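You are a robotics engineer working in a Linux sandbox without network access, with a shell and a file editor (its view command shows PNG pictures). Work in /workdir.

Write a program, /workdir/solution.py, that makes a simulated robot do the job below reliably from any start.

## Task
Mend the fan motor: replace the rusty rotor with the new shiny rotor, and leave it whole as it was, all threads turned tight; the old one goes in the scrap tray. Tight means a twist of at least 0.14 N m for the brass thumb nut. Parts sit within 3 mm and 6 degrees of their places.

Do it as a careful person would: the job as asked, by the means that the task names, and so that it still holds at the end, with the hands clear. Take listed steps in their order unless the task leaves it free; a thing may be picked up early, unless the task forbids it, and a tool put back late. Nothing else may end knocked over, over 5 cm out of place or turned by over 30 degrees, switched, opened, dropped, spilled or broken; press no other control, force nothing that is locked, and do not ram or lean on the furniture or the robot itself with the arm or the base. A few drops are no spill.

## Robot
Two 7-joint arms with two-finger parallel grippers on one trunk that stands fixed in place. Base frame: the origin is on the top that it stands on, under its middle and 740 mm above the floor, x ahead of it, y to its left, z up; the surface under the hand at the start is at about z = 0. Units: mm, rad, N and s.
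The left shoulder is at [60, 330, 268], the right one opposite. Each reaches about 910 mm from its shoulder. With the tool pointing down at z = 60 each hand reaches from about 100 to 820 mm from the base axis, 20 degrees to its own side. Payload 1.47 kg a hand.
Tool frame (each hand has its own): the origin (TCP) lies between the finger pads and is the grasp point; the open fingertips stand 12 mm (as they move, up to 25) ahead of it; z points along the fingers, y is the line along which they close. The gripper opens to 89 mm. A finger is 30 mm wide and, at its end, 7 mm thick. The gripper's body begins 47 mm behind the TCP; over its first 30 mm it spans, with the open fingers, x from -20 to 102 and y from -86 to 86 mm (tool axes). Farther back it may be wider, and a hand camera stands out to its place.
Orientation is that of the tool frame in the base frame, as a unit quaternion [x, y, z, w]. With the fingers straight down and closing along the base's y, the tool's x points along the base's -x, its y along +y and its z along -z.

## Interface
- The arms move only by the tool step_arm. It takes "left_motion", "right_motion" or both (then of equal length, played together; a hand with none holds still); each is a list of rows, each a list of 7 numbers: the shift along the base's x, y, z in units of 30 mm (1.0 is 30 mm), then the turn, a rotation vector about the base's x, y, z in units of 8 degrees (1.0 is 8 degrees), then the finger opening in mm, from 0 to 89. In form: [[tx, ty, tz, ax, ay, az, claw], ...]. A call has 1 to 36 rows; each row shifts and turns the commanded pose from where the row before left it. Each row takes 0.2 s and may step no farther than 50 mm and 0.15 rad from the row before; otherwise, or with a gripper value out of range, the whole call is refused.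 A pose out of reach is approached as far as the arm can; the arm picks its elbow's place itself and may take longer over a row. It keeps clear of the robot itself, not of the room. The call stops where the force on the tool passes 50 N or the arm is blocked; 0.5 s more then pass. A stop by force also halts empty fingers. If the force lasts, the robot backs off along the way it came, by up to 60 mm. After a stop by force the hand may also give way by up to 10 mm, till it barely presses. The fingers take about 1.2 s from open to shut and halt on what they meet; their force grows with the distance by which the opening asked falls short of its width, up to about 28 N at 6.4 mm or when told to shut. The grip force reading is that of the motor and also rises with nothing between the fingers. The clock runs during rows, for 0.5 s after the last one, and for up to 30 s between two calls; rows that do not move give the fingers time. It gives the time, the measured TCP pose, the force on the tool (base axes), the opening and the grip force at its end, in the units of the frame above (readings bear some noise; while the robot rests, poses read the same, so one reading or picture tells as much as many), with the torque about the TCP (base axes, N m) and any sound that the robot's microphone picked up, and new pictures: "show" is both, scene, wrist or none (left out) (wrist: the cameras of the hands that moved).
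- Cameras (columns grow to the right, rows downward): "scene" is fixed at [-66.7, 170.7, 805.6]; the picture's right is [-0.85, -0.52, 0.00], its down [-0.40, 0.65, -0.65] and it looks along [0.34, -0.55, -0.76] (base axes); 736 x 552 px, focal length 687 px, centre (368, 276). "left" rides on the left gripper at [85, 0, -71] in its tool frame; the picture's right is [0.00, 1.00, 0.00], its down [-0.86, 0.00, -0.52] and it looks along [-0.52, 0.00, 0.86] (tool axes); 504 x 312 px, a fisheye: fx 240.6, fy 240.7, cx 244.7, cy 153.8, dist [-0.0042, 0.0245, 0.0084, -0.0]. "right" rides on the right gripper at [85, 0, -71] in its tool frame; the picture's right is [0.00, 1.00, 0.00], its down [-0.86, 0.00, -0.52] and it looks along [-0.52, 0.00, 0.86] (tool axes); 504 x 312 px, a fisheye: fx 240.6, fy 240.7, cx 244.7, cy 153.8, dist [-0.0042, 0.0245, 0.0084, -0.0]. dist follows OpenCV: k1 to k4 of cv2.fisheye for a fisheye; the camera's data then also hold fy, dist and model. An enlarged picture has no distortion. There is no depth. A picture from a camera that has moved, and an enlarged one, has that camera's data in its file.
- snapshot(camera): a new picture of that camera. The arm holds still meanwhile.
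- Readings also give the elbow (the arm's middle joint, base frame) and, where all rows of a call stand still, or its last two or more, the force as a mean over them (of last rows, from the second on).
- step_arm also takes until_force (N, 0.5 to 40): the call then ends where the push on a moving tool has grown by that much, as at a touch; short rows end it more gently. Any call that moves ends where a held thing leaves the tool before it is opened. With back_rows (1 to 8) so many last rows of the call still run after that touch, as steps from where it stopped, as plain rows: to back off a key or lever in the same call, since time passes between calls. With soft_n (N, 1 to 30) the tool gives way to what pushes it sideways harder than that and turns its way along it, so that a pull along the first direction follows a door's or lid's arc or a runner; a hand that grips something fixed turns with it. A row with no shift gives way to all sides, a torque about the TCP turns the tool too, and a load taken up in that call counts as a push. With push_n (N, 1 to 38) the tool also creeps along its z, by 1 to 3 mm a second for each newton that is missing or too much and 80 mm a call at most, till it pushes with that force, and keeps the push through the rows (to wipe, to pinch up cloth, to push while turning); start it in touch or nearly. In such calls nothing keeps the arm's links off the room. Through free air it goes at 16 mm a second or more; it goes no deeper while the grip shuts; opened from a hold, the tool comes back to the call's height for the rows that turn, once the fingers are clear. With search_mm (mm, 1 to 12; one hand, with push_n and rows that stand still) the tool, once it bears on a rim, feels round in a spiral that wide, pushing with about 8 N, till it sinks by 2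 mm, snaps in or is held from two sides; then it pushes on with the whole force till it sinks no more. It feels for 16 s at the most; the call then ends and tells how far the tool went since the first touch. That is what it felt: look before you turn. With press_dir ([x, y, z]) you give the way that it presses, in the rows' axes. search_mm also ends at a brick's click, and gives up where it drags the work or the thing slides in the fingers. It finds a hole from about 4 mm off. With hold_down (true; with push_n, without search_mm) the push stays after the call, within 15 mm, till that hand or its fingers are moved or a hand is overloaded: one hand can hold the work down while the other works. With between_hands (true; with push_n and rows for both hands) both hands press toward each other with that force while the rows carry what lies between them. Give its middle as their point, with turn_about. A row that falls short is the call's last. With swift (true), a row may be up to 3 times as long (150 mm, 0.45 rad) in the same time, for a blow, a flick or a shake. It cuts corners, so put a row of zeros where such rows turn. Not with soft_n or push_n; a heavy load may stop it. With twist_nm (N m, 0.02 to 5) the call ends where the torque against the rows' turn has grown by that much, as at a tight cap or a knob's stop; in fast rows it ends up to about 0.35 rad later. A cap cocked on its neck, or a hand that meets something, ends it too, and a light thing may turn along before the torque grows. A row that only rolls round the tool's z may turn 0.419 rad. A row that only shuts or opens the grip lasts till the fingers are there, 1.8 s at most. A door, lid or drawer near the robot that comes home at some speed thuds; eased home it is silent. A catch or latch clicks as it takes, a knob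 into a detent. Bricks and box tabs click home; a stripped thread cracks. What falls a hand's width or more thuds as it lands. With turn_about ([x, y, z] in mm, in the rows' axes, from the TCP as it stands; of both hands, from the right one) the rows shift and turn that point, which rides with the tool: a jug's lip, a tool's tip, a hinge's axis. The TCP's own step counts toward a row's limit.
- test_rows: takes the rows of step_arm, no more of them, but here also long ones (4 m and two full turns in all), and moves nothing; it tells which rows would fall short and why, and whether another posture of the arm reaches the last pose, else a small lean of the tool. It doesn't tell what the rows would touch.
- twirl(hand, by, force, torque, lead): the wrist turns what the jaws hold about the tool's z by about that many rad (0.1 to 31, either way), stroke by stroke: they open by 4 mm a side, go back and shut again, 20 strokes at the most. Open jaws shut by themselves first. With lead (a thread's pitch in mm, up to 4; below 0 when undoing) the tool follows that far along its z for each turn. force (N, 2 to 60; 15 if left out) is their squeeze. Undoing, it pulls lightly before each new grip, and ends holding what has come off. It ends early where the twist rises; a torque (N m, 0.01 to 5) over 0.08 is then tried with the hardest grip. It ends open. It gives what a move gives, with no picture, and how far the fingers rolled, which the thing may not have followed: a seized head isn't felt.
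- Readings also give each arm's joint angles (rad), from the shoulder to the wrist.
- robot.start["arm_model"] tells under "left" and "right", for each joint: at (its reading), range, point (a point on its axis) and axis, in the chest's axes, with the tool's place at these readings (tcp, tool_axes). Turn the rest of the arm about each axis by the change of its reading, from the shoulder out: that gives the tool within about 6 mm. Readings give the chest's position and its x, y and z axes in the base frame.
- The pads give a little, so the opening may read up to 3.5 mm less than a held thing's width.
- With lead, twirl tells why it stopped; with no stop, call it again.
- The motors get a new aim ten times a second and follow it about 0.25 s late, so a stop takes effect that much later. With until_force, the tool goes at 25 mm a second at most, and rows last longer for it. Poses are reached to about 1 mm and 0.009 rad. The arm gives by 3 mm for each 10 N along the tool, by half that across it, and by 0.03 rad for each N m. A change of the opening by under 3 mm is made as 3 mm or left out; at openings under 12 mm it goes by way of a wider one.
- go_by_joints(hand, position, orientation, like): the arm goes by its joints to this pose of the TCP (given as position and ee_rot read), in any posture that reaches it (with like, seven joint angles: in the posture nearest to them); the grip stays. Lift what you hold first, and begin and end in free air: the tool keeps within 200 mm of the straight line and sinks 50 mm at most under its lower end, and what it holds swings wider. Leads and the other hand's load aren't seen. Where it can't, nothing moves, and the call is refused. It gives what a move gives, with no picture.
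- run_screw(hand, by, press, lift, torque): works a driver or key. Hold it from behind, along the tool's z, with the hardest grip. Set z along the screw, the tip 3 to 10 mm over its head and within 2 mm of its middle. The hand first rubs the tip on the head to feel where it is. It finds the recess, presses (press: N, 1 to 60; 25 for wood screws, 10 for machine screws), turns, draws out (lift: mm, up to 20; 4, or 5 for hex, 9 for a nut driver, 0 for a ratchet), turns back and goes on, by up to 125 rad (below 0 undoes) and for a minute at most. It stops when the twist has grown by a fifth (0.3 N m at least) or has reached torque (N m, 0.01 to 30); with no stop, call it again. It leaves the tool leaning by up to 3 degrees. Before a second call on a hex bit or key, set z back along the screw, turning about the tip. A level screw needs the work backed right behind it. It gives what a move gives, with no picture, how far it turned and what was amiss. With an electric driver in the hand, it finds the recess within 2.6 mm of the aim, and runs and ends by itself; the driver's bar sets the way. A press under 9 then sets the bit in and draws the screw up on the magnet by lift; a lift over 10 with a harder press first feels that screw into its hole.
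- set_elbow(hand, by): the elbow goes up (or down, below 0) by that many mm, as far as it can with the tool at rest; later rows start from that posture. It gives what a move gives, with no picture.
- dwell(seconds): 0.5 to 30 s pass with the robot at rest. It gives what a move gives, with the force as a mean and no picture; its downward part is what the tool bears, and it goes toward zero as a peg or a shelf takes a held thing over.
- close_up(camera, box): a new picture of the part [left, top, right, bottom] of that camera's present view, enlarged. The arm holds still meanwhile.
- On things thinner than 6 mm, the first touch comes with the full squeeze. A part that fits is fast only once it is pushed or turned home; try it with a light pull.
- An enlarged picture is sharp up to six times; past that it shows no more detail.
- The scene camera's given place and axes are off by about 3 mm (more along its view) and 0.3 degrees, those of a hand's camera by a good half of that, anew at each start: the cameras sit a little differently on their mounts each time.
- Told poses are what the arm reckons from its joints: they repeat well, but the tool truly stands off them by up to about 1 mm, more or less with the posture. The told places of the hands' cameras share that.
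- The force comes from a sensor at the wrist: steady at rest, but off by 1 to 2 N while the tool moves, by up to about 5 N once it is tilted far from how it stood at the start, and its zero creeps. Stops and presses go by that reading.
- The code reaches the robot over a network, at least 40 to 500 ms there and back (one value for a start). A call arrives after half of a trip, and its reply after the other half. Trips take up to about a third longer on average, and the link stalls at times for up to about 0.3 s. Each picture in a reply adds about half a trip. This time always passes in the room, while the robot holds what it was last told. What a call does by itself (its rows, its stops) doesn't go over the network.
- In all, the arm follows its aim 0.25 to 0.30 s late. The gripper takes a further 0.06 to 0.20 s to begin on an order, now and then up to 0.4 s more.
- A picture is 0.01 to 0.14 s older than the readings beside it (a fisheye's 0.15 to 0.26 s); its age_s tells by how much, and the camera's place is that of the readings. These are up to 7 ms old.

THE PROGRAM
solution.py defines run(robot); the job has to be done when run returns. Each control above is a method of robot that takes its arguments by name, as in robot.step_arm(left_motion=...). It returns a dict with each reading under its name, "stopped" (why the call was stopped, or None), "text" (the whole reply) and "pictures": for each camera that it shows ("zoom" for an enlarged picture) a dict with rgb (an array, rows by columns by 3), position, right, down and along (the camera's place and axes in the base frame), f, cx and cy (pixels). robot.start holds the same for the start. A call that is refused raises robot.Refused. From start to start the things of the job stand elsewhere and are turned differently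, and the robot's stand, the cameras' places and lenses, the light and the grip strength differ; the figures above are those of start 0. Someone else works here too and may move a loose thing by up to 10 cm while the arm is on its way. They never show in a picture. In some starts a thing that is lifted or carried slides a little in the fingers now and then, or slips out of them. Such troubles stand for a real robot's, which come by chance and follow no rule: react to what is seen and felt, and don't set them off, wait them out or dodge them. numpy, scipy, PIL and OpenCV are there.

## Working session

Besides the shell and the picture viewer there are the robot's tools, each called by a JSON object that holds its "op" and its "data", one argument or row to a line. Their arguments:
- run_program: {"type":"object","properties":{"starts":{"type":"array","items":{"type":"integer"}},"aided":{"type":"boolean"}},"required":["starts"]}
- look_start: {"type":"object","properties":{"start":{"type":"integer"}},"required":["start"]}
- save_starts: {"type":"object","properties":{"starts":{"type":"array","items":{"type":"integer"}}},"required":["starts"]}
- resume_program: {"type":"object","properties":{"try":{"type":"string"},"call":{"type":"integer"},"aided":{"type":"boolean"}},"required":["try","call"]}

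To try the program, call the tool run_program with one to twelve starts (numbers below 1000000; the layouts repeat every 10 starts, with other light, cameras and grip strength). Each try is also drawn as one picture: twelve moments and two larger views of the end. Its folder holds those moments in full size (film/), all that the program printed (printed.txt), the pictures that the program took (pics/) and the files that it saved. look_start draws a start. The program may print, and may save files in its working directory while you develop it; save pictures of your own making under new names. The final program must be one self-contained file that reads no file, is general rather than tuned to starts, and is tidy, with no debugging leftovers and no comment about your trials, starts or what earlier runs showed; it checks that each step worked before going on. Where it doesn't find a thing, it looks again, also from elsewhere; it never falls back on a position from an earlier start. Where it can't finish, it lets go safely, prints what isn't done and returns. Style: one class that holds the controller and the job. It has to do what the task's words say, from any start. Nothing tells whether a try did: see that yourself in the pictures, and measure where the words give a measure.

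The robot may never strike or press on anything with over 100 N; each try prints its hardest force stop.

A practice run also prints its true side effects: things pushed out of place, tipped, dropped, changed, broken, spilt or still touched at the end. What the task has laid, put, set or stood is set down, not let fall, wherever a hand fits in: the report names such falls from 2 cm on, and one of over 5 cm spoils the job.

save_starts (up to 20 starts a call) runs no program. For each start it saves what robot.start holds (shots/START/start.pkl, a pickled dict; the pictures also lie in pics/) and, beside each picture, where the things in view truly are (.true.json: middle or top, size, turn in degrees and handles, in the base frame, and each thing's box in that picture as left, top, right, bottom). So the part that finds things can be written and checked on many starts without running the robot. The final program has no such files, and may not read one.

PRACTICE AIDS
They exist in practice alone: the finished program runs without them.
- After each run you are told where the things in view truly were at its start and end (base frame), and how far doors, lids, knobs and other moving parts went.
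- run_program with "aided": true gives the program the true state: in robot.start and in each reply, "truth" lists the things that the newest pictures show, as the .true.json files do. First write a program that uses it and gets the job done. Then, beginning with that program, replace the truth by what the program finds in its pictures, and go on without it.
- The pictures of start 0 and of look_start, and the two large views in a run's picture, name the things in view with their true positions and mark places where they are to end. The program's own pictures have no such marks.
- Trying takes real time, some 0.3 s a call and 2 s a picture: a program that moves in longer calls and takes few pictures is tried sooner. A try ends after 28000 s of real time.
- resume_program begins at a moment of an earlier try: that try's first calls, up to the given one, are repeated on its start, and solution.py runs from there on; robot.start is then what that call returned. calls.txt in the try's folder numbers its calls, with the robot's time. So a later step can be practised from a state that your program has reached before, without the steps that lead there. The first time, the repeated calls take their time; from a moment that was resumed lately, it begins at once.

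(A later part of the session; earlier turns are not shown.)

{"op": "run_program", "data": {
  "starts": [80,81,82,83,84,85,86,87,88,89,64,67],
  "aided": true
}}

```text
start 80: the program ran to its end; ended at 175 s after 126 calls; force stops 0; side effects: fm nut on the floor; picture: runs/031_start80/film.png
truly, at the start (base frame, mm): fan motor body middle [207.0, -288.0, 63.0], turned -92.0 degrees; shiny rotor middle [272.0, -86.0, 75.0], turned -88.0 degrees; motor end cover middle [207.0, -288.0, 111.0], turned -92.0 degrees; brass thumb nut middle [209.0, -241.0, 122.0], turned -92.0 degrees; brass thumb nut middle [206.0, -336.0, 122.0], turned -92.0 degrees; rusty rotor middle [207.0, -288.0, 103.0], turned -92.0 degrees; scrap tray top [231.0, -563.0, 4.0], turned -109.0 degrees; motor parts rest middle [215.0, -34.0, 15.0], turned -88.0 degrees; blue work t-shirt middle [464.0, 145.0, 43.0], its own corners (two of the hem, then the upper outer ends) [[587.0, 86.0, 2.0], [471.0, 148.0, 1.0], [486.0, 278.0, 1.0], [481.0, 35.0, 1.0]], the middle of its top edge [345.0, 170.0, 4.0], 14% lying open; scrap tray middle [231.0, -563.0, 16.0], turned -109.0 degrees; fan motor leaflet middle [473.0, -287.0, 133.0], turned -84.0 degrees
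truly, at the end (base frame, mm): fan motor body middle [207.0, -288.0, 63.0], turned -92.0 degrees; shiny rotor middle [272.0, -86.0, 75.0], turned -88.0 degrees; motor end cover middle [207.0, -288.0, 111.0], turned -92.0 degrees; brass thumb nut middle [-179.0, 118.0, -729.0], turned 95.0 degrees; brass thumb nut middle [206.0, -336.0, 122.0], turned -92.0 degrees; rusty rotor middle [207.0, -288.0, 103.0], turned -92.0 degrees; scrap tray top [231.0, -563.0, 4.0], turned -109.0 degrees; fan motor leaflet middle [473.0, -287.0, 133.0], turned -84.0 degrees; scrap tray middle [231.0, -563.0, 16.0], turned -109.0 degrees; blue work t-shirt middle [464.0, 145.0, 43.0], its own corners (two of the hem, then the upper outer ends) [[587.0, 86.0, 2.0], [471.0, 148.0, 1.0], [486.0, 278.0, 1.0], [481.0, 35.0, 1.0]], the middle of its top edge [345.0, 170.0, 4.0], 14% lying open
the first nut slipped out of the fingers
Stopped: the first nut is not to be seen. Not done: take off the first nut, take off the second nut, take off the cover, take off the spacer, scrap the rusty rotor, fit the shiny rotor, fit the spacer, fit the cover, screw on the second nut, screw on the first nut
calls 126 t 174.8 real 457

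start 81: the program ran to its end; ended at 642 s after 358 calls; force stops 0; side effects: none; picture: runs/031_start81/film.png
truly, at the start (base frame, mm): fan motor body middle [189.0, -61.0, 63.0], turned -91.0 degrees; shiny rotor middle [203.0, 101.0, 75.0], turned -85.0 degrees; motor end cover middle [189.0, -61.0, 111.0], turned -91.0 degrees; brass thumb nut middle [191.0, -13.0, 122.0], turned -91.0 degrees; brass thumb nut middle [188.0, -109.0, 122.0], turned -91.0 degrees; rusty rotor middle [189.0, -61.0, 103.0], turned -91.0 degrees; scrap tray top [250.0, -376.0, 4.0], turned -84.0 degrees; fan motor leaflet middle [422.0, -18.0, 133.0], turned -80.0 degrees; scrap tray middle [250.0, -376.0, 16.0], turned -84.0 degrees
truly, at the end (base frame, mm): fan motor body middle [188.0, -62.0, 63.0], turned -92.0 degrees; shiny rotor middle [188.0, -62.0, 103.0], turned -121.0 degrees; motor end cover middle [188.0, -63.0, 111.0], turned -93.0 degrees; brass thumb nut middle [190.0, -14.0, 123.0], turned -29.0 degrees; brass thumb nut middle [186.0, -110.0, 123.0], turned -53.0 degrees; rusty rotor middle [251.0, -364.0, 26.0], turned -173.0 degrees; scrap tray top [250.0, -376.0, 4.0], turned -84.0 degrees; fan motor leaflet middle [422.0, -18.0, 133.0], turned -80.0 degrees; motor parts rest middle [143.0, 150.0, 15.0], turned -85.0 degrees; blue work t-shirt middle [436.0, 358.0, 43.0], its own corners (two of the hem, then the upper outer ends) [[560.0, 302.0, 2.0], [442.0, 360.0, 1.0], [454.0, 491.0, 1.0], [456.0, 247.0, 1.0]], the middle of its top edge [316.0, 379.0, 4.0], 14% lying open
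calls 358 t 642.4 real 1721

start 82: the program ran to its end; ended at 631 s after 363 calls; force stops 0; side effects: none; picture: runs/031_start82/film.png
truly, at the start (base frame, mm): fan motor body middle [261.0, -282.0, 63.0], turned -86.0 degrees; shiny rotor middle [268.0, -54.0, 75.0], turned -76.0 degrees; motor end cover middle [261.0, -282.0, 111.0], turned -86.0 degrees; brass thumb nut middle [258.0, -234.0, 122.0], turned -86.0 degrees; brass thumb nut middle [265.0, -329.0, 122.0], turned -86.0 degrees; rusty rotor middle [261.0, -282.0, 103.0], turned -86.0 degrees; scrap tray top [269.0, -518.0, 4.0], turned -81.0 degrees; fan motor leaflet middle [465.0, -230.0, 133.0], turned -82.0 degrees; blue work t-shirt middle [457.0, 137.0, 43.0], its own corners (two of the hem, then the upper outer ends) [[582.0, 82.0, 2.0], [463.0, 140.0, 1.0], [474.0, 271.0, 1.0], [478.0, 27.0, 1.0]], the middle of its top edge [338.0, 157.0, 4.0], 14% lying open; scrap tray middle [269.0, -518.0, 16.0], turned -81.0 degrees; motor parts rest middle [201.0, -15.0, 15.0], turned -76.0 degrees
truly, at the end (base frame, mm): fan motor body middle [261.0, -282.0, 63.0], turned -86.0 degrees; shiny rotor middle [261.0, -281.0, 103.0], turned 125.0 degrees; motor end cover middle [261.0, -281.0, 111.0], turned -86.0 degrees; brass thumb nut middle [258.0, -234.0, 123.0], turned -93.0 degrees; brass thumb nut middle [265.0, -329.0, 123.0], turned 82.0 degrees; rusty rotor middle [266.0, -505.0, 26.0], turned -170.0 degrees; scrap tray top [269.0, -518.0, 4.0], turned -81.0 degrees; fan motor leaflet middle [465.0, -230.0, 133.0], turned -82.0 degrees; motor parts rest middle [201.0, -15.0, 15.0], turned -76.0 degrees; scrap tray middle [269.0, -518.0, 16.0],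 turned -81.0 degrees; blue work t-shirt middle [457.0, 137.0, 43.0], its own corners (two of the hem, then the upper outer ends) [[582.0, 82.0, 2.0], [463.0, 140.0, 1.0], [474.0, 271.0, 1.0], [478.0, 27.0, 1.0]], the middle of its top edge [338.0, 157.0, 4.0], 14% lying open
calls 363 t 631.1 real 1714

start 83: the program ran to its end; ended at 726 s after 404 calls; force stops 0; side effects: none; picture: runs/031_start83/film.png
truly, at the start (base frame, mm): fan motor body middle [185.0, -146.0, 63.0], turned -70.0 degrees; shiny rotor middle [251.0, 100.0, 75.0], turned -87.0 degrees; motor end cover middle [185.0, -146.0, 111.0], turned -70.0 degrees; brass thumb nut middle [168.0, -101.0, 122.0], turned -70.0 degrees; brass thumb nut middle [201.0, -191.0, 122.0], turned -70.0 degrees; rusty rotor middle [185.0, -146.0, 103.0], turned -70.0 degrees; scrap tray top [192.0, -399.0, 4.0], turned -89.0 degrees; fan motor leaflet middle [430.0, -140.0, 133.0], turned -96.0 degrees; blue work t-shirt middle [481.0, 287.0, 43.0], its own corners (two of the hem, then the upper outer ends) [[596.0, 214.0, 2.0], [487.0, 289.0, 1.0], [518.0, 417.0, 1.0], [485.0, 175.0, 1.0]], the middle of its top edge [366.0, 325.0, 4.0], 14% lying open; motor parts rest middle [192.0, 152.0, 15.0], turned -87.0 degrees
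truly, at the end (base frame, mm): fan motor body middle [184.0, -148.0, 63.0], turned -70.0 degrees; shiny rotor middle [184.0, -148.0, 103.0], turned -101.0 degrees; motor end cover middle [184.0, -147.0, 111.0], turned 110.0 degrees; brass thumb nut middle [167.0, -103.0, 123.0], turned -140.0 degrees; brass thumb nut middle [201.0, -193.0, 123.0], turned -175.0 degrees; rusty rotor middle [191.0, -411.0, 26.0], turned -179.0 degrees; scrap tray top [192.0, -399.0, 4.0], turned -89.0 degrees; fan motor leaflet middle [441.0, -102.0, 133.0], turned -92.0 degrees; motor parts rest middle [192.0, 152.0, 15.0], turned -87.0 degrees; scrap tray middle [192.0, -399.0, 16.0], turned -89.0 degrees; blue work t-shirt middle [481.0, 287.0, 43.0], its own corners (two of the hem, then the upper outer ends) [[596.0, 214.0, 2.0], [487.0, 289.0, 1.0], [518.0, 417.0, 1.0], [485.0, 175.0, 1.0]], the middle of its top edge [366.0, 325.0, 4.0], 14% lying open
calls 404 t 725.8 real 1951

start 84: the program ran to its end; ended at 661 s after 360 calls; force stops 0; side effects: none; picture: runs/031_start84/film.png
truly, at the start (base frame, mm): fan motor body middle [219.0, 93.0, 63.0], turned -84.0 degrees; shiny rotor middle [286.0, 328.0, 75.0], turned -94.0 degrees; motor end cover middle [219.0, 93.0, 111.0], turned -84.0 degrees; brass thumb nut middle [214.0, 141.0, 122.0], turned -84.0 degrees; brass thumb nut middle [225.0, 45.0, 122.0], turned -84.0 degrees; rusty rotor middle [219.0, 93.0, 103.0], turned -84.0 degrees; scrap tray top [186.0, -169.0, 4.0], turned -93.0 degrees; fan motor leaflet middle [451.0, 85.0, 133.0], turned -94.0 degrees; blue work t-shirt middle [518.0, 467.0, 43.0], its own corners (two of the hem, then the upper outer ends) [[629.0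, 387.0, 2.0], [525.0, 468.0, 1.0], [562.0, 594.0, 1.0], [516.0, 355.0, 1.0]], the middle of its top edge [405.0, 511.0, 4.0], 14% lying open; motor parts rest middle [235.0, 387.0, 15.0], turned -94.0 degrees; scrap tray middle [186.0, -169.0, 16.0], turned -93.0 degrees
truly, at the end (base frame, mm): fan motor body middle [218.0, 94.0, 63.0], turned -83.0 degrees; shiny rotor middle [219.0, 94.0, 103.0], turned 74.0 degrees; motor end cover middle [219.0, 94.0, 111.0], turned -83.0 degrees; brass thumb nut middle [213.0, 142.0, 123.0], turned -165.0 degrees; brass thumb nut middle [224.0, 46.0, 123.0], turned -169.0 degrees; rusty rotor middle [186.0, -156.0, 26.0], turned 177.0 degrees; scrap tray top [186.0, -169.0, 4.0], turned -93.0 degrees; fan motor leaflet middle [451.0, 85.0, 133.0], turned -94.0 degrees; motor parts rest middle [235.0, 387.0, 15.0], turned -94.0 degrees; scrap tray middle [186.0, -169.0, 16.0], turned -93.0 degrees
calls 357 t 660.6 real 1797

start 85: the program ran to its end; ended at 568 s after 325 calls; force stops 0; side effects: none; picture: runs/031_start85/film.png
truly, at the start (base frame, mm): fan motor body middle [210.0, -261.0, 63.0], turned -92.0 degrees; shiny rotor middle [257.0, -70.0, 75.0], turned -70.0 degrees; motor end cover middle [210.0, -261.0, 111.0], turned -92.0 degrees; brass thumb nut middle [212.0, -213.0, 122.0], turned -92.0 degrees; brass thumb nut middle [209.0, -309.0, 122.0], turned -92.0 degrees; rusty rotor middle [210.0, -261.0, 103.0], turned -92.0 degrees; scrap tray top [253.0, -564.0, 4.0], turned -86.0 degrees; blue work t-shirt middle [443.0, 166.0, 43.0], its own corners (two of the hem, then the upper outer ends) [[568.0, 113.0, 2.0], [449.0, 169.0, 1.0], [458.0, 300.0, 1.0],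 [466.0, 56.0, 1.0]], the middle of its top edge [323.0, 185.0, 4.0], 14% lying open; fan motor leaflet middle [485.0, -229.0, 133.0], turned -87.0 degrees; scrap tray middle [253.0, -564.0, 16.0], turned -86.0 degrees; motor parts rest middle [186.0, -37.0, 15.0], turned -70.0 degrees
truly, at the end (base frame, mm): fan motor body middle [210.0, -260.0, 63.0], turned -92.0 degrees; shiny rotor middle [210.0, -260.0, 103.0], turned -99.0 degrees; nylon spacer middle [170.0, 30.0, 18.0], turned -88.0 degrees; motor end cover middle [157.0, -20.0, 31.0], turned -46.0 degrees; brass thumb nut middle [290.0, 70.0, 8.0], turned 3.0 degrees; brass thumb nut middle [380.0, -550.0, 8.0], turned 27.0 degrees; rusty rotor middle [251.0, -550.0, 26.0], turned -175.0 degrees; scrap tray top [253.0, -564.0, 4.0], turned -86.0 degrees; motor parts rest middle [186.0, -37.0, 15.0], turned -70.0 degrees; blue work t-shirt middle [443.0, 166.0, 43.0], its own corners (two of the hem, then the upper outer ends) [[568.0, 113.0, 2.0], [449.0, 169.0, 1.0], [458.0, 300.0, 1.0], [466.0, 56.0, 1.0]], the middle of its top edge [323.0, 185.0, 4.0], 14% lying open; fan motor leaflet middle [485.0, -229.0, 133.0], turned -87.0 degrees
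Stopped: the spacer cannot be picked up. Not done: fit the spacer, fit the cover, screw on the second nut, screw on the first nut
calls 325 t 568.4 real 1295

start 86: the program ran to its end; ended at 657 s after 357 calls; force stops 0; side effects: none; picture: runs/031_start86/film.png
truly, at the start (base frame, mm): fan motor body middle [252.0, -264.0, 63.0], turned -78.0 degrees; shiny rotor middle [240.0, -85.0, 75.0], turned -90.0 degrees; motor end cover middle [252.0, -264.0, 111.0], turned -78.0 degrees; brass thumb nut middle [242.0, -217.0, 122.0], turned -78.0 degrees; brass thumb nut middle [261.0, -311.0, 122.0], turned -78.0 degrees; rusty rotor middle [252.0, -264.0, 103.0], turned -78.0 degrees; scrap tray top [281.0, -554.0, 4.0], turned -91.0 degrees; fan motor leaflet middle [456.0, -293.0, 133.0], turned -88.0 degrees; blue work t-shirt middle [462.0, 152.0, 43.0], its own corners (two of the hem, then the upper outer ends) [[586.0, 96.0, 2.0], [468.0, 155.0, 1.0], [480.0, 285.0, 1.0], [482.0, 42.0, 1.0]], the middle of its top edge [343.0, 174.0, 4.0], 14% lying open; motor parts rest middle [185.0, -30.0, 15.0], turned -90.0 degrees; scrap tray middle [281.0, -554.0, 16.0], turned -91.0 degrees
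truly, at the end (base frame, mm): fan motor body middle [251.0, -263.0, 63.0], turned -78.0 degrees; shiny rotor middle [251.0, -263.0, 103.0], turned -124.0 degrees; motor end cover middle [251.0, -263.0, 111.0], turned -78.0 degrees; brass thumb nut middle [241.0, -216.0, 123.0], turned -151.0 degrees; brass thumb nut middle [261.0, -310.0, 123.0], turned -179.0 degrees; rusty rotor middle [281.0, -541.0, 26.0], turned 179.0 degrees; scrap tray top [281.0, -554.0, 4.0], turned -91.0 degrees; fan motor leaflet middle [456.0, -293.0, 133.0], turned -88.0 degrees; motor parts rest middle [185.0, -30.0, 15.0], turned -90.0 degrees; blue work t-shirt middle [462.0, 152.0, 43.0], its own corners (two of the hem, then the upper outer ends) [[586.0, 96.0, 2.0], [468.0, 155.0, 1.0], [480.0, 285.0, 1.0], [482.0, 42.0, 1.0]], the middle of its top edge [343.0, 174.0, 4.0], 14% lying open; scrap tray middle [281.0, -554.0, 16.0], turned -91.0 degrees
calls 357 t 656.5 real 1726

start 87: the program ran to its end; ended at 743 s after 389 calls; force stops 0; side effects: none; picture: runs/031_start87/film.png
truly, at the start (base frame, mm): fan motor body middle [205.0, -322.0, 63.0], turned -78.0 degrees; shiny rotor middle [229.0, -110.0, 75.0], turned -87.0 degrees; motor end cover middle [205.0, -322.0, 111.0], turned -78.0 degrees; brass thumb nut middle [194.0, -275.0, 122.0], turned -78.0 degrees; brass thumb nut middle [215.0, -368.0, 122.0], turned -78.0 degrees; rusty rotor middle [205.0, -322.0, 103.0], turned -78.0 degrees; scrap tray top [202.0, -551.0, 4.0], turned -66.0 degrees; blue work t-shirt middle [473.0, 119.0, 43.0], its own corners (two of the hem, then the upper outer ends) [[592.0, 53.0, 2.0], [479.0, 121.0, 1.0], [501.0, 250.0, 1.0], [484.0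, 7.0, 1.0]], the middle of its top edge [355.0, 150.0, 4.0], 14% lying open; fan motor leaflet middle [470.0, -298.0, 133.0], turned -73.0 degrees; motor parts rest middle [171.0, -57.0, 15.0], turned -87.0 degrees; scrap tray middle [202.0, -551.0, 16.0], turned -66.0 degrees
truly, at the end (base frame, mm): fan motor body middle [204.0, -322.0, 63.0], turned -78.0 degrees; shiny rotor middle [204.0, -322.0, 103.0], turned -151.0 degrees; motor end cover middle [205.0, -322.0, 111.0], turned -78.0 degrees; brass thumb nut middle [194.0, -275.0, 123.0], turned -159.0 degrees; brass thumb nut middle [215.0, -369.0, 123.0], turned -163.0 degrees; rusty rotor middle [207.0, -563.0, 26.0], turned -156.0 degrees; scrap tray top [202.0, -551.0, 4.0], turned -66.0 degrees; fan motor leaflet middle [470.0, -298.0, 133.0], turned -73.0 degrees; motor parts rest middle [171.0, -57.0, 15.0], turned -87.0 degrees; scrap tray middle [202.0, -551.0, 16.0], turned -66.0 degrees; blue work t-shirt middle [473.0, 119.0, 43.0], its own corners (two of the hem, then the upper outer ends) [[592.0, 53.0, 2.0], [479.0, 121.0, 1.0], [501.0, 250.0, 1.0], [484.0, 7.0, 1.0]], the middle of its top edge [355.0, 150.0, 4.0], 14% lying open
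the second nut slipped out of the fingers
calls 389 t 743.1 real 1919

start 88: the program ran to its end; ended at 788 s after 355 calls; force stops 0; side effects: none; picture: runs/031_start88/film.png
truly, at the start (base frame, mm): fan motor body middle [232.0, -304.0, 63.0], turned -104.0 degrees; shiny rotor middle [263.0, -70.0, 75.0], turned -77.0 degrees; motor end cover middle [232.0, -304.0, 111.0], turned -104.0 degrees; brass thumb nut middle [243.0, -257.0, 122.0], turned -104.0 degrees; brass thumb nut middle [220.0, -350.0, 122.0], turned -104.0 degrees; rusty rotor middle [232.0, -304.0, 103.0], turned -104.0 degrees; scrap tray top [231.0, -517.0, 4.0], turned -87.0 degrees; fan motor leaflet middle [470.0, -291.0, 133.0], turned -81.0 degrees; blue work t-shirt middle [458.0, 139.0, 43.0], its own corners (two of the hem, then the upper outer ends) [[583.0, 84.0, 2.0], [464.0, 141.0, 1.0], [475.0, 272.0, 1.0], [480.0, 29.0, 1.0]], the middle of its top edge [338.0, 158.0, 4.0], 14% lying open; scrap tray middle [231.0, -517.0, 16.0], turned -87.0 degrees; motor parts rest middle [197.0, -28.0, 15.0], turned -77.0 degrees
truly, at the end (base frame, mm): fan motor body middle [231.0, -304.0, 63.0], turned -104.0 degrees; shiny rotor middle [232.0, -304.0, 103.0], turned -120.0 degrees; motor end cover middle [232.0, -305.0, 111.0], turned -104.0 degrees; brass thumb nut middle [243.0, -258.0, 123.0], turned -150.0 degrees; brass thumb nut middle [220.0, -351.0, 123.0], turned -160.0 degrees; rusty rotor middle [229.0, -505.0, 26.0], turned -177.0 degrees; scrap tray top [231.0, -517.0, 4.0], turned -87.0 degrees; fan motor leaflet middle [470.0, -291.0, 133.0], turned -81.0 degrees; motor parts rest middle [197.0, -29.0, 15.0], turned -77.0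 degrees; scrap tray middle [231.0, -517.0, 16.0], turned -87.0 degrees; blue work t-shirt middle [458.0, 139.0, 43.0], its own corners (two of the hem, then the upper outer ends) [[583.0, 84.0, 2.0], [464.0, 141.0, 1.0], [475.0, 272.0, 1.0], [480.0, 29.0, 1.0]], the middle of its top edge [338.0, 158.0, 4.0], 14% lying open
calls 355 t 787.8 real 2029

start 89: the program ran to its end; ended at 724 s after 365 calls; force stops 0; side effects: none; picture: runs/031_start89/film.png
truly, at the start (base frame, mm): fan motor body middle [226.0, 43.0, 63.0], turned -112.0 degrees; shiny rotor middle [277.0, 247.0, 75.0], turned -92.0 degrees; motor end cover middle [226.0, 43.0, 111.0], turned -112.0 degrees; brass thumb nut middle [245.0, 88.0, 122.0], turned -112.0 degrees; brass thumb nut middle [208.0, -1.0, 122.0], turned -112.0 degrees; rusty rotor middle [226.0, 43.0, 103.0], turned -112.0 degrees; scrap tray top [169.0, -186.0, 4.0], turned -90.0 degrees; fan motor leaflet middle [459.0, 43.0, 133.0], turned -99.0 degrees; motor parts rest middle [224.0, 305.0, 15.0], turned -92.0 degrees; blue work t-shirt middle [516.0, 434.0, 43.0], its own corners (two of the hem, then the upper outer ends) [[626.0, 354.0, 2.0], [522.0, 435.0, 1.0], [560.0, 561.0, 1.0], [513.0, 322.0, 1.0]], the middle of its top edge [403.0, 479.0, 4.0], 14% lying open
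truly, at the end (base frame, mm): fan motor body middle [226.0, 44.0, 63.0], turned -112.0 degrees; shiny rotor middle [226.0, 44.0, 103.0], turned -86.0 degrees; nylon spacer middle [225.0, 44.0, 103.0], turned -109.0 degrees; motor end cover middle [226.0, 44.0, 111.0], turned -112.0 degrees; brass thumb nut middle [244.0, 89.0, 123.0], turned 159.0 degrees; brass thumb nut middle [208.0, 0.0, 123.0], turned 172.0 degrees; rusty rotor middle [174.0, -173.0, 26.0], turned 180.0 degrees; scrap tray top [169.0, -186.0, 4.0], turned -90.0 degrees; fan motor leaflet middle [459.0, 43.0, 133.0], turned -99.0 degrees; motor parts rest middle [224.0, 305.0, 15.0], turned -93.0 degrees; scrap tray middle [169.0, -186.0, 16.0], turned -90.0 degrees
calls 362 t 724.1 real 1959

start 64: the program ran to its end; ended at 681 s after 368 calls; force stops 0; side effects: none; picture: runs/031_start64/film.png
truly, at the start (base frame, mm): fan motor body middle [219.0, 93.0, 63.0], turned -84.0 degrees; shiny rotor middle [286.0, 328.0, 75.0], turned -94.0 degrees; motor end cover middle [219.0, 93.0, 111.0], turned -84.0 degrees; brass thumb nut middle [214.0, 141.0, 122.0], turned -84.0 degrees; brass thumb nut middle [225.0, 45.0, 122.0], turned -84.0 degrees; rusty rotor middle [219.0, 93.0, 103.0], turned -84.0 degrees; scrap tray top [186.0, -169.0, 4.0], turned -93.0 degrees; fan motor leaflet middle [451.0, 85.0, 133.0], turned -94.0 degrees; motor parts rest middle [235.0, 387.0, 15.0], turned -94.0 degrees; blue work t-shirt middle [518.0, 467.0, 43.0], its own corners (two of the hem, then the upper outer ends) [[629.0, 387.0, 2.0], [525.0, 468.0, 1.0], [562.0, 594.0, 1.0], [516.0, 355.0, 1.0]], the middle of its top edge [405.0, 511.0, 4.0], 14% lying open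; scrap tray middle [186.0, -169.0, 16.0], turned -93.0 degrees
truly, at the end (base frame, mm): fan motor body middle [220.0, 93.0, 63.0], turned -84.0 degrees; shiny rotor middle [220.0, 93.0, 103.0], turned 73.0 degrees; motor end cover middle [220.0, 93.0, 111.0], turned -84.0 degrees; brass thumb nut middle [215.0, 141.0, 123.0], turned -156.0 degrees; brass thumb nut middle [225.0, 46.0, 123.0], turned -158.0 degrees; rusty rotor middle [185.0, -156.0, 26.0], turned 176.0 degrees; scrap tray top [186.0, -169.0, 4.0], turned -93.0 degrees; fan motor leaflet middle [451.0, 85.0, 133.0], turned -94.0 degrees; motor parts rest middle [234.0, 387.0, 15.0], turned -94.0 degrees; scrap tray middle [186.0, -169.0, 16.0], turned -93.0 degrees
calls 365 t 680.7 real 1858

start 67: the program ran to its end; ended at 782 s after 424 calls; force stops 0; side effects: none; picture: runs/031_start67/film.png
truly, at the start (base frame, mm): fan motor body middle [205.0, -322.0, 63.0], turned -78.0 degrees; shiny rotor middle [229.0, -110.0, 75.0], turned -87.0 degrees; motor end cover middle [205.0, -322.0, 111.0], turned -78.0 degrees; brass thumb nut middle [194.0, -275.0, 122.0], turned -78.0 degrees; brass thumb nut middle [215.0, -368.0, 122.0], turned -78.0 degrees; rusty rotor middle [205.0, -322.0, 103.0], turned -78.0 degrees; scrap tray top [202.0, -551.0, 4.0], turned -66.0 degrees; scrap tray middle [202.0, -551.0, 16.0], turned -66.0 degrees; blue work t-shirt middle [473.0, 119.0, 43.0], its own corners (two of the hem, then the upper outer ends) [[592.0, 53.0, 2.0], [479.0, 121.0, 1.0], [501.0, 250.0, 1.0], [484.0, 7.0, 1.0]], the middle of its top edge [355.0, 150.0, 4.0], 14% lying open; motor parts rest middle [171.0, -57.0, 15.0], turned -87.0 degrees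; fan motor leaflet middle [470.0, -298.0, 133.0], turned -73.0 degrees
truly, at the end (base frame, mm): fan motor body middle [205.0, -322.0, 63.0], turned -77.0 degrees; shiny rotor middle [205.0, -322.0, 103.0], turned -151.0 degrees; motor end cover middle [205.0, -322.0, 111.0], turned 103.0 degrees; brass thumb nut middle [194.0, -275.0, 123.0], turned -78.0 degrees; brass thumb nut middle [215.0, -369.0, 123.0], turned -76.0 degrees; rusty rotor middle [208.0, -563.0, 26.0], turned -156.0 degrees; scrap tray top [202.0, -551.0, 4.0], turned -66.0 degrees; fan motor leaflet middle [470.0, -298.0, 133.0], turned -73.0 degrees; motor parts rest middle [171.0, -57.0, 15.0], turned -87.0 degrees; scrap tray middle [202.0, -551.0, 16.0], turned -66.0 degrees; blue work t-shirt middle [473.0, 119.0, 43.0], its own corners (two of the hem, then the upper outer ends) [[592.0, 53.0, 2.0], [479.0, 121.0, 1.0], [501.0, 250.0, 1.0], [484.0, 7.0, 1.0]], the middle of its top edge [355.0, 150.0, 4.0], 14% lying open
the cover slipped out of the fingers
calls 424 t 782.3 real 2006
```

```bash
cd /workdir && cat ev.sh lg.sh mk.sh && ls runs | tail -20
```

```text
#!/bin/bash
# ev.sh rundir : compact list of notable events
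python - "$1" <<'P'
import sys,re
n=0; out=[]
for l in open(f'runs/{sys.argv[1]}/log.txt'):
    w=l.split()
    if not w: continue
    if w[0].isdigit(): n=int(w[0])
    if w[0]=='==' and w[1] in('sight','insert','close_on','recover','tighten','grip_on_stud'): cur={w[1]:' '.join(w[2:5])[:18]}; last={**globals().get('last',{}),**cur}
    if w[0]=='==' and w[1]=='recover': out.append(f'{n}:SLIP {last["recover"]}')
    if w[0]=='->' and w[-1]=='False': out.append(f'{n}:{w[1]}-({last.get(w[1],"").split("(")[0].strip()})')
    if 'search_mm' in l: out.append(f'{n}:spiral')
    if 'REFUSED' in l: out.append(f'{n}:REFUSED')
    if 'heard' in l: out.append(f'{n}:'+re.search(r'heard: \w+',l).group(0))
    if 'out of reach' in l and ' test ' not in l: out.append(f'{n}:short')
prev=None
for l in open(f'runs/{sys.argv[1]}/hold.txt'):
    m=re.match(r'(\d+) (.*) \[(.*)\] tilt (\w+)',l); v=[float(x) for x in m[3].split()]
    big=(abs(v[0])>2.2 or abs(v[1])>2.2 or abs(v[2])>2.5 or int(m[4])>3) and max(map(abs,v))<30 and 'rusty' not in m[2]
    if big and prev!=m[2]: out.append(f'{m[1]}:HOLD {m[2]} {v} t{m[4]}')
    prev=m[2] if big else None
print(sys.argv[1],' | '.join(sorted(out,key=lambda s:int(s.split(':')[0]))))
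P
#!/bin/bash
# lg.sh run from-call to-call [exclude] [width]
awk -v a=$2 -v b=$3 '{ if ($1 ~ /^[0-9]+$/) n=$1; if (n>=a && n<=b) print }' runs/$1/log.txt | sed -E "s/ +/ /g; s/\[ /[/g; s/ \]/]/g; s/ r[0-9]+ / /; s/ t[0-9]+\.[0-9] / /; s/ q3 [-0-9.]+//; s/stopped in row ([0-9]+) \((right|left) hand\): the force on the tool changed.*/TOUCH\1/; s/\{'until_force': ([0-9.]+)\}/uf\1/; s/\/tilt0.0//g; s/brass thumb //; s/motor end //" | grep -v -E "${4:-^$}" | cut -c1-${5:-170}
#!/bin/bash
cd /workdir
if [ "$1" = final ]; then cp src/main.py solution.py; else cat src/main.py src/dev.py > solution.py; fi
python -m py_compile solution.py && wc -l solution.py
023_start70
024_start70
025_start41
026_start79
027_start70
028_start79
029_start70
030_start79
031_start64
031_start67
031_start80
031_start81
031_start82
031_start83
031_start84
031_start85
031_start86
031_start87
031_start88
031_start89
```

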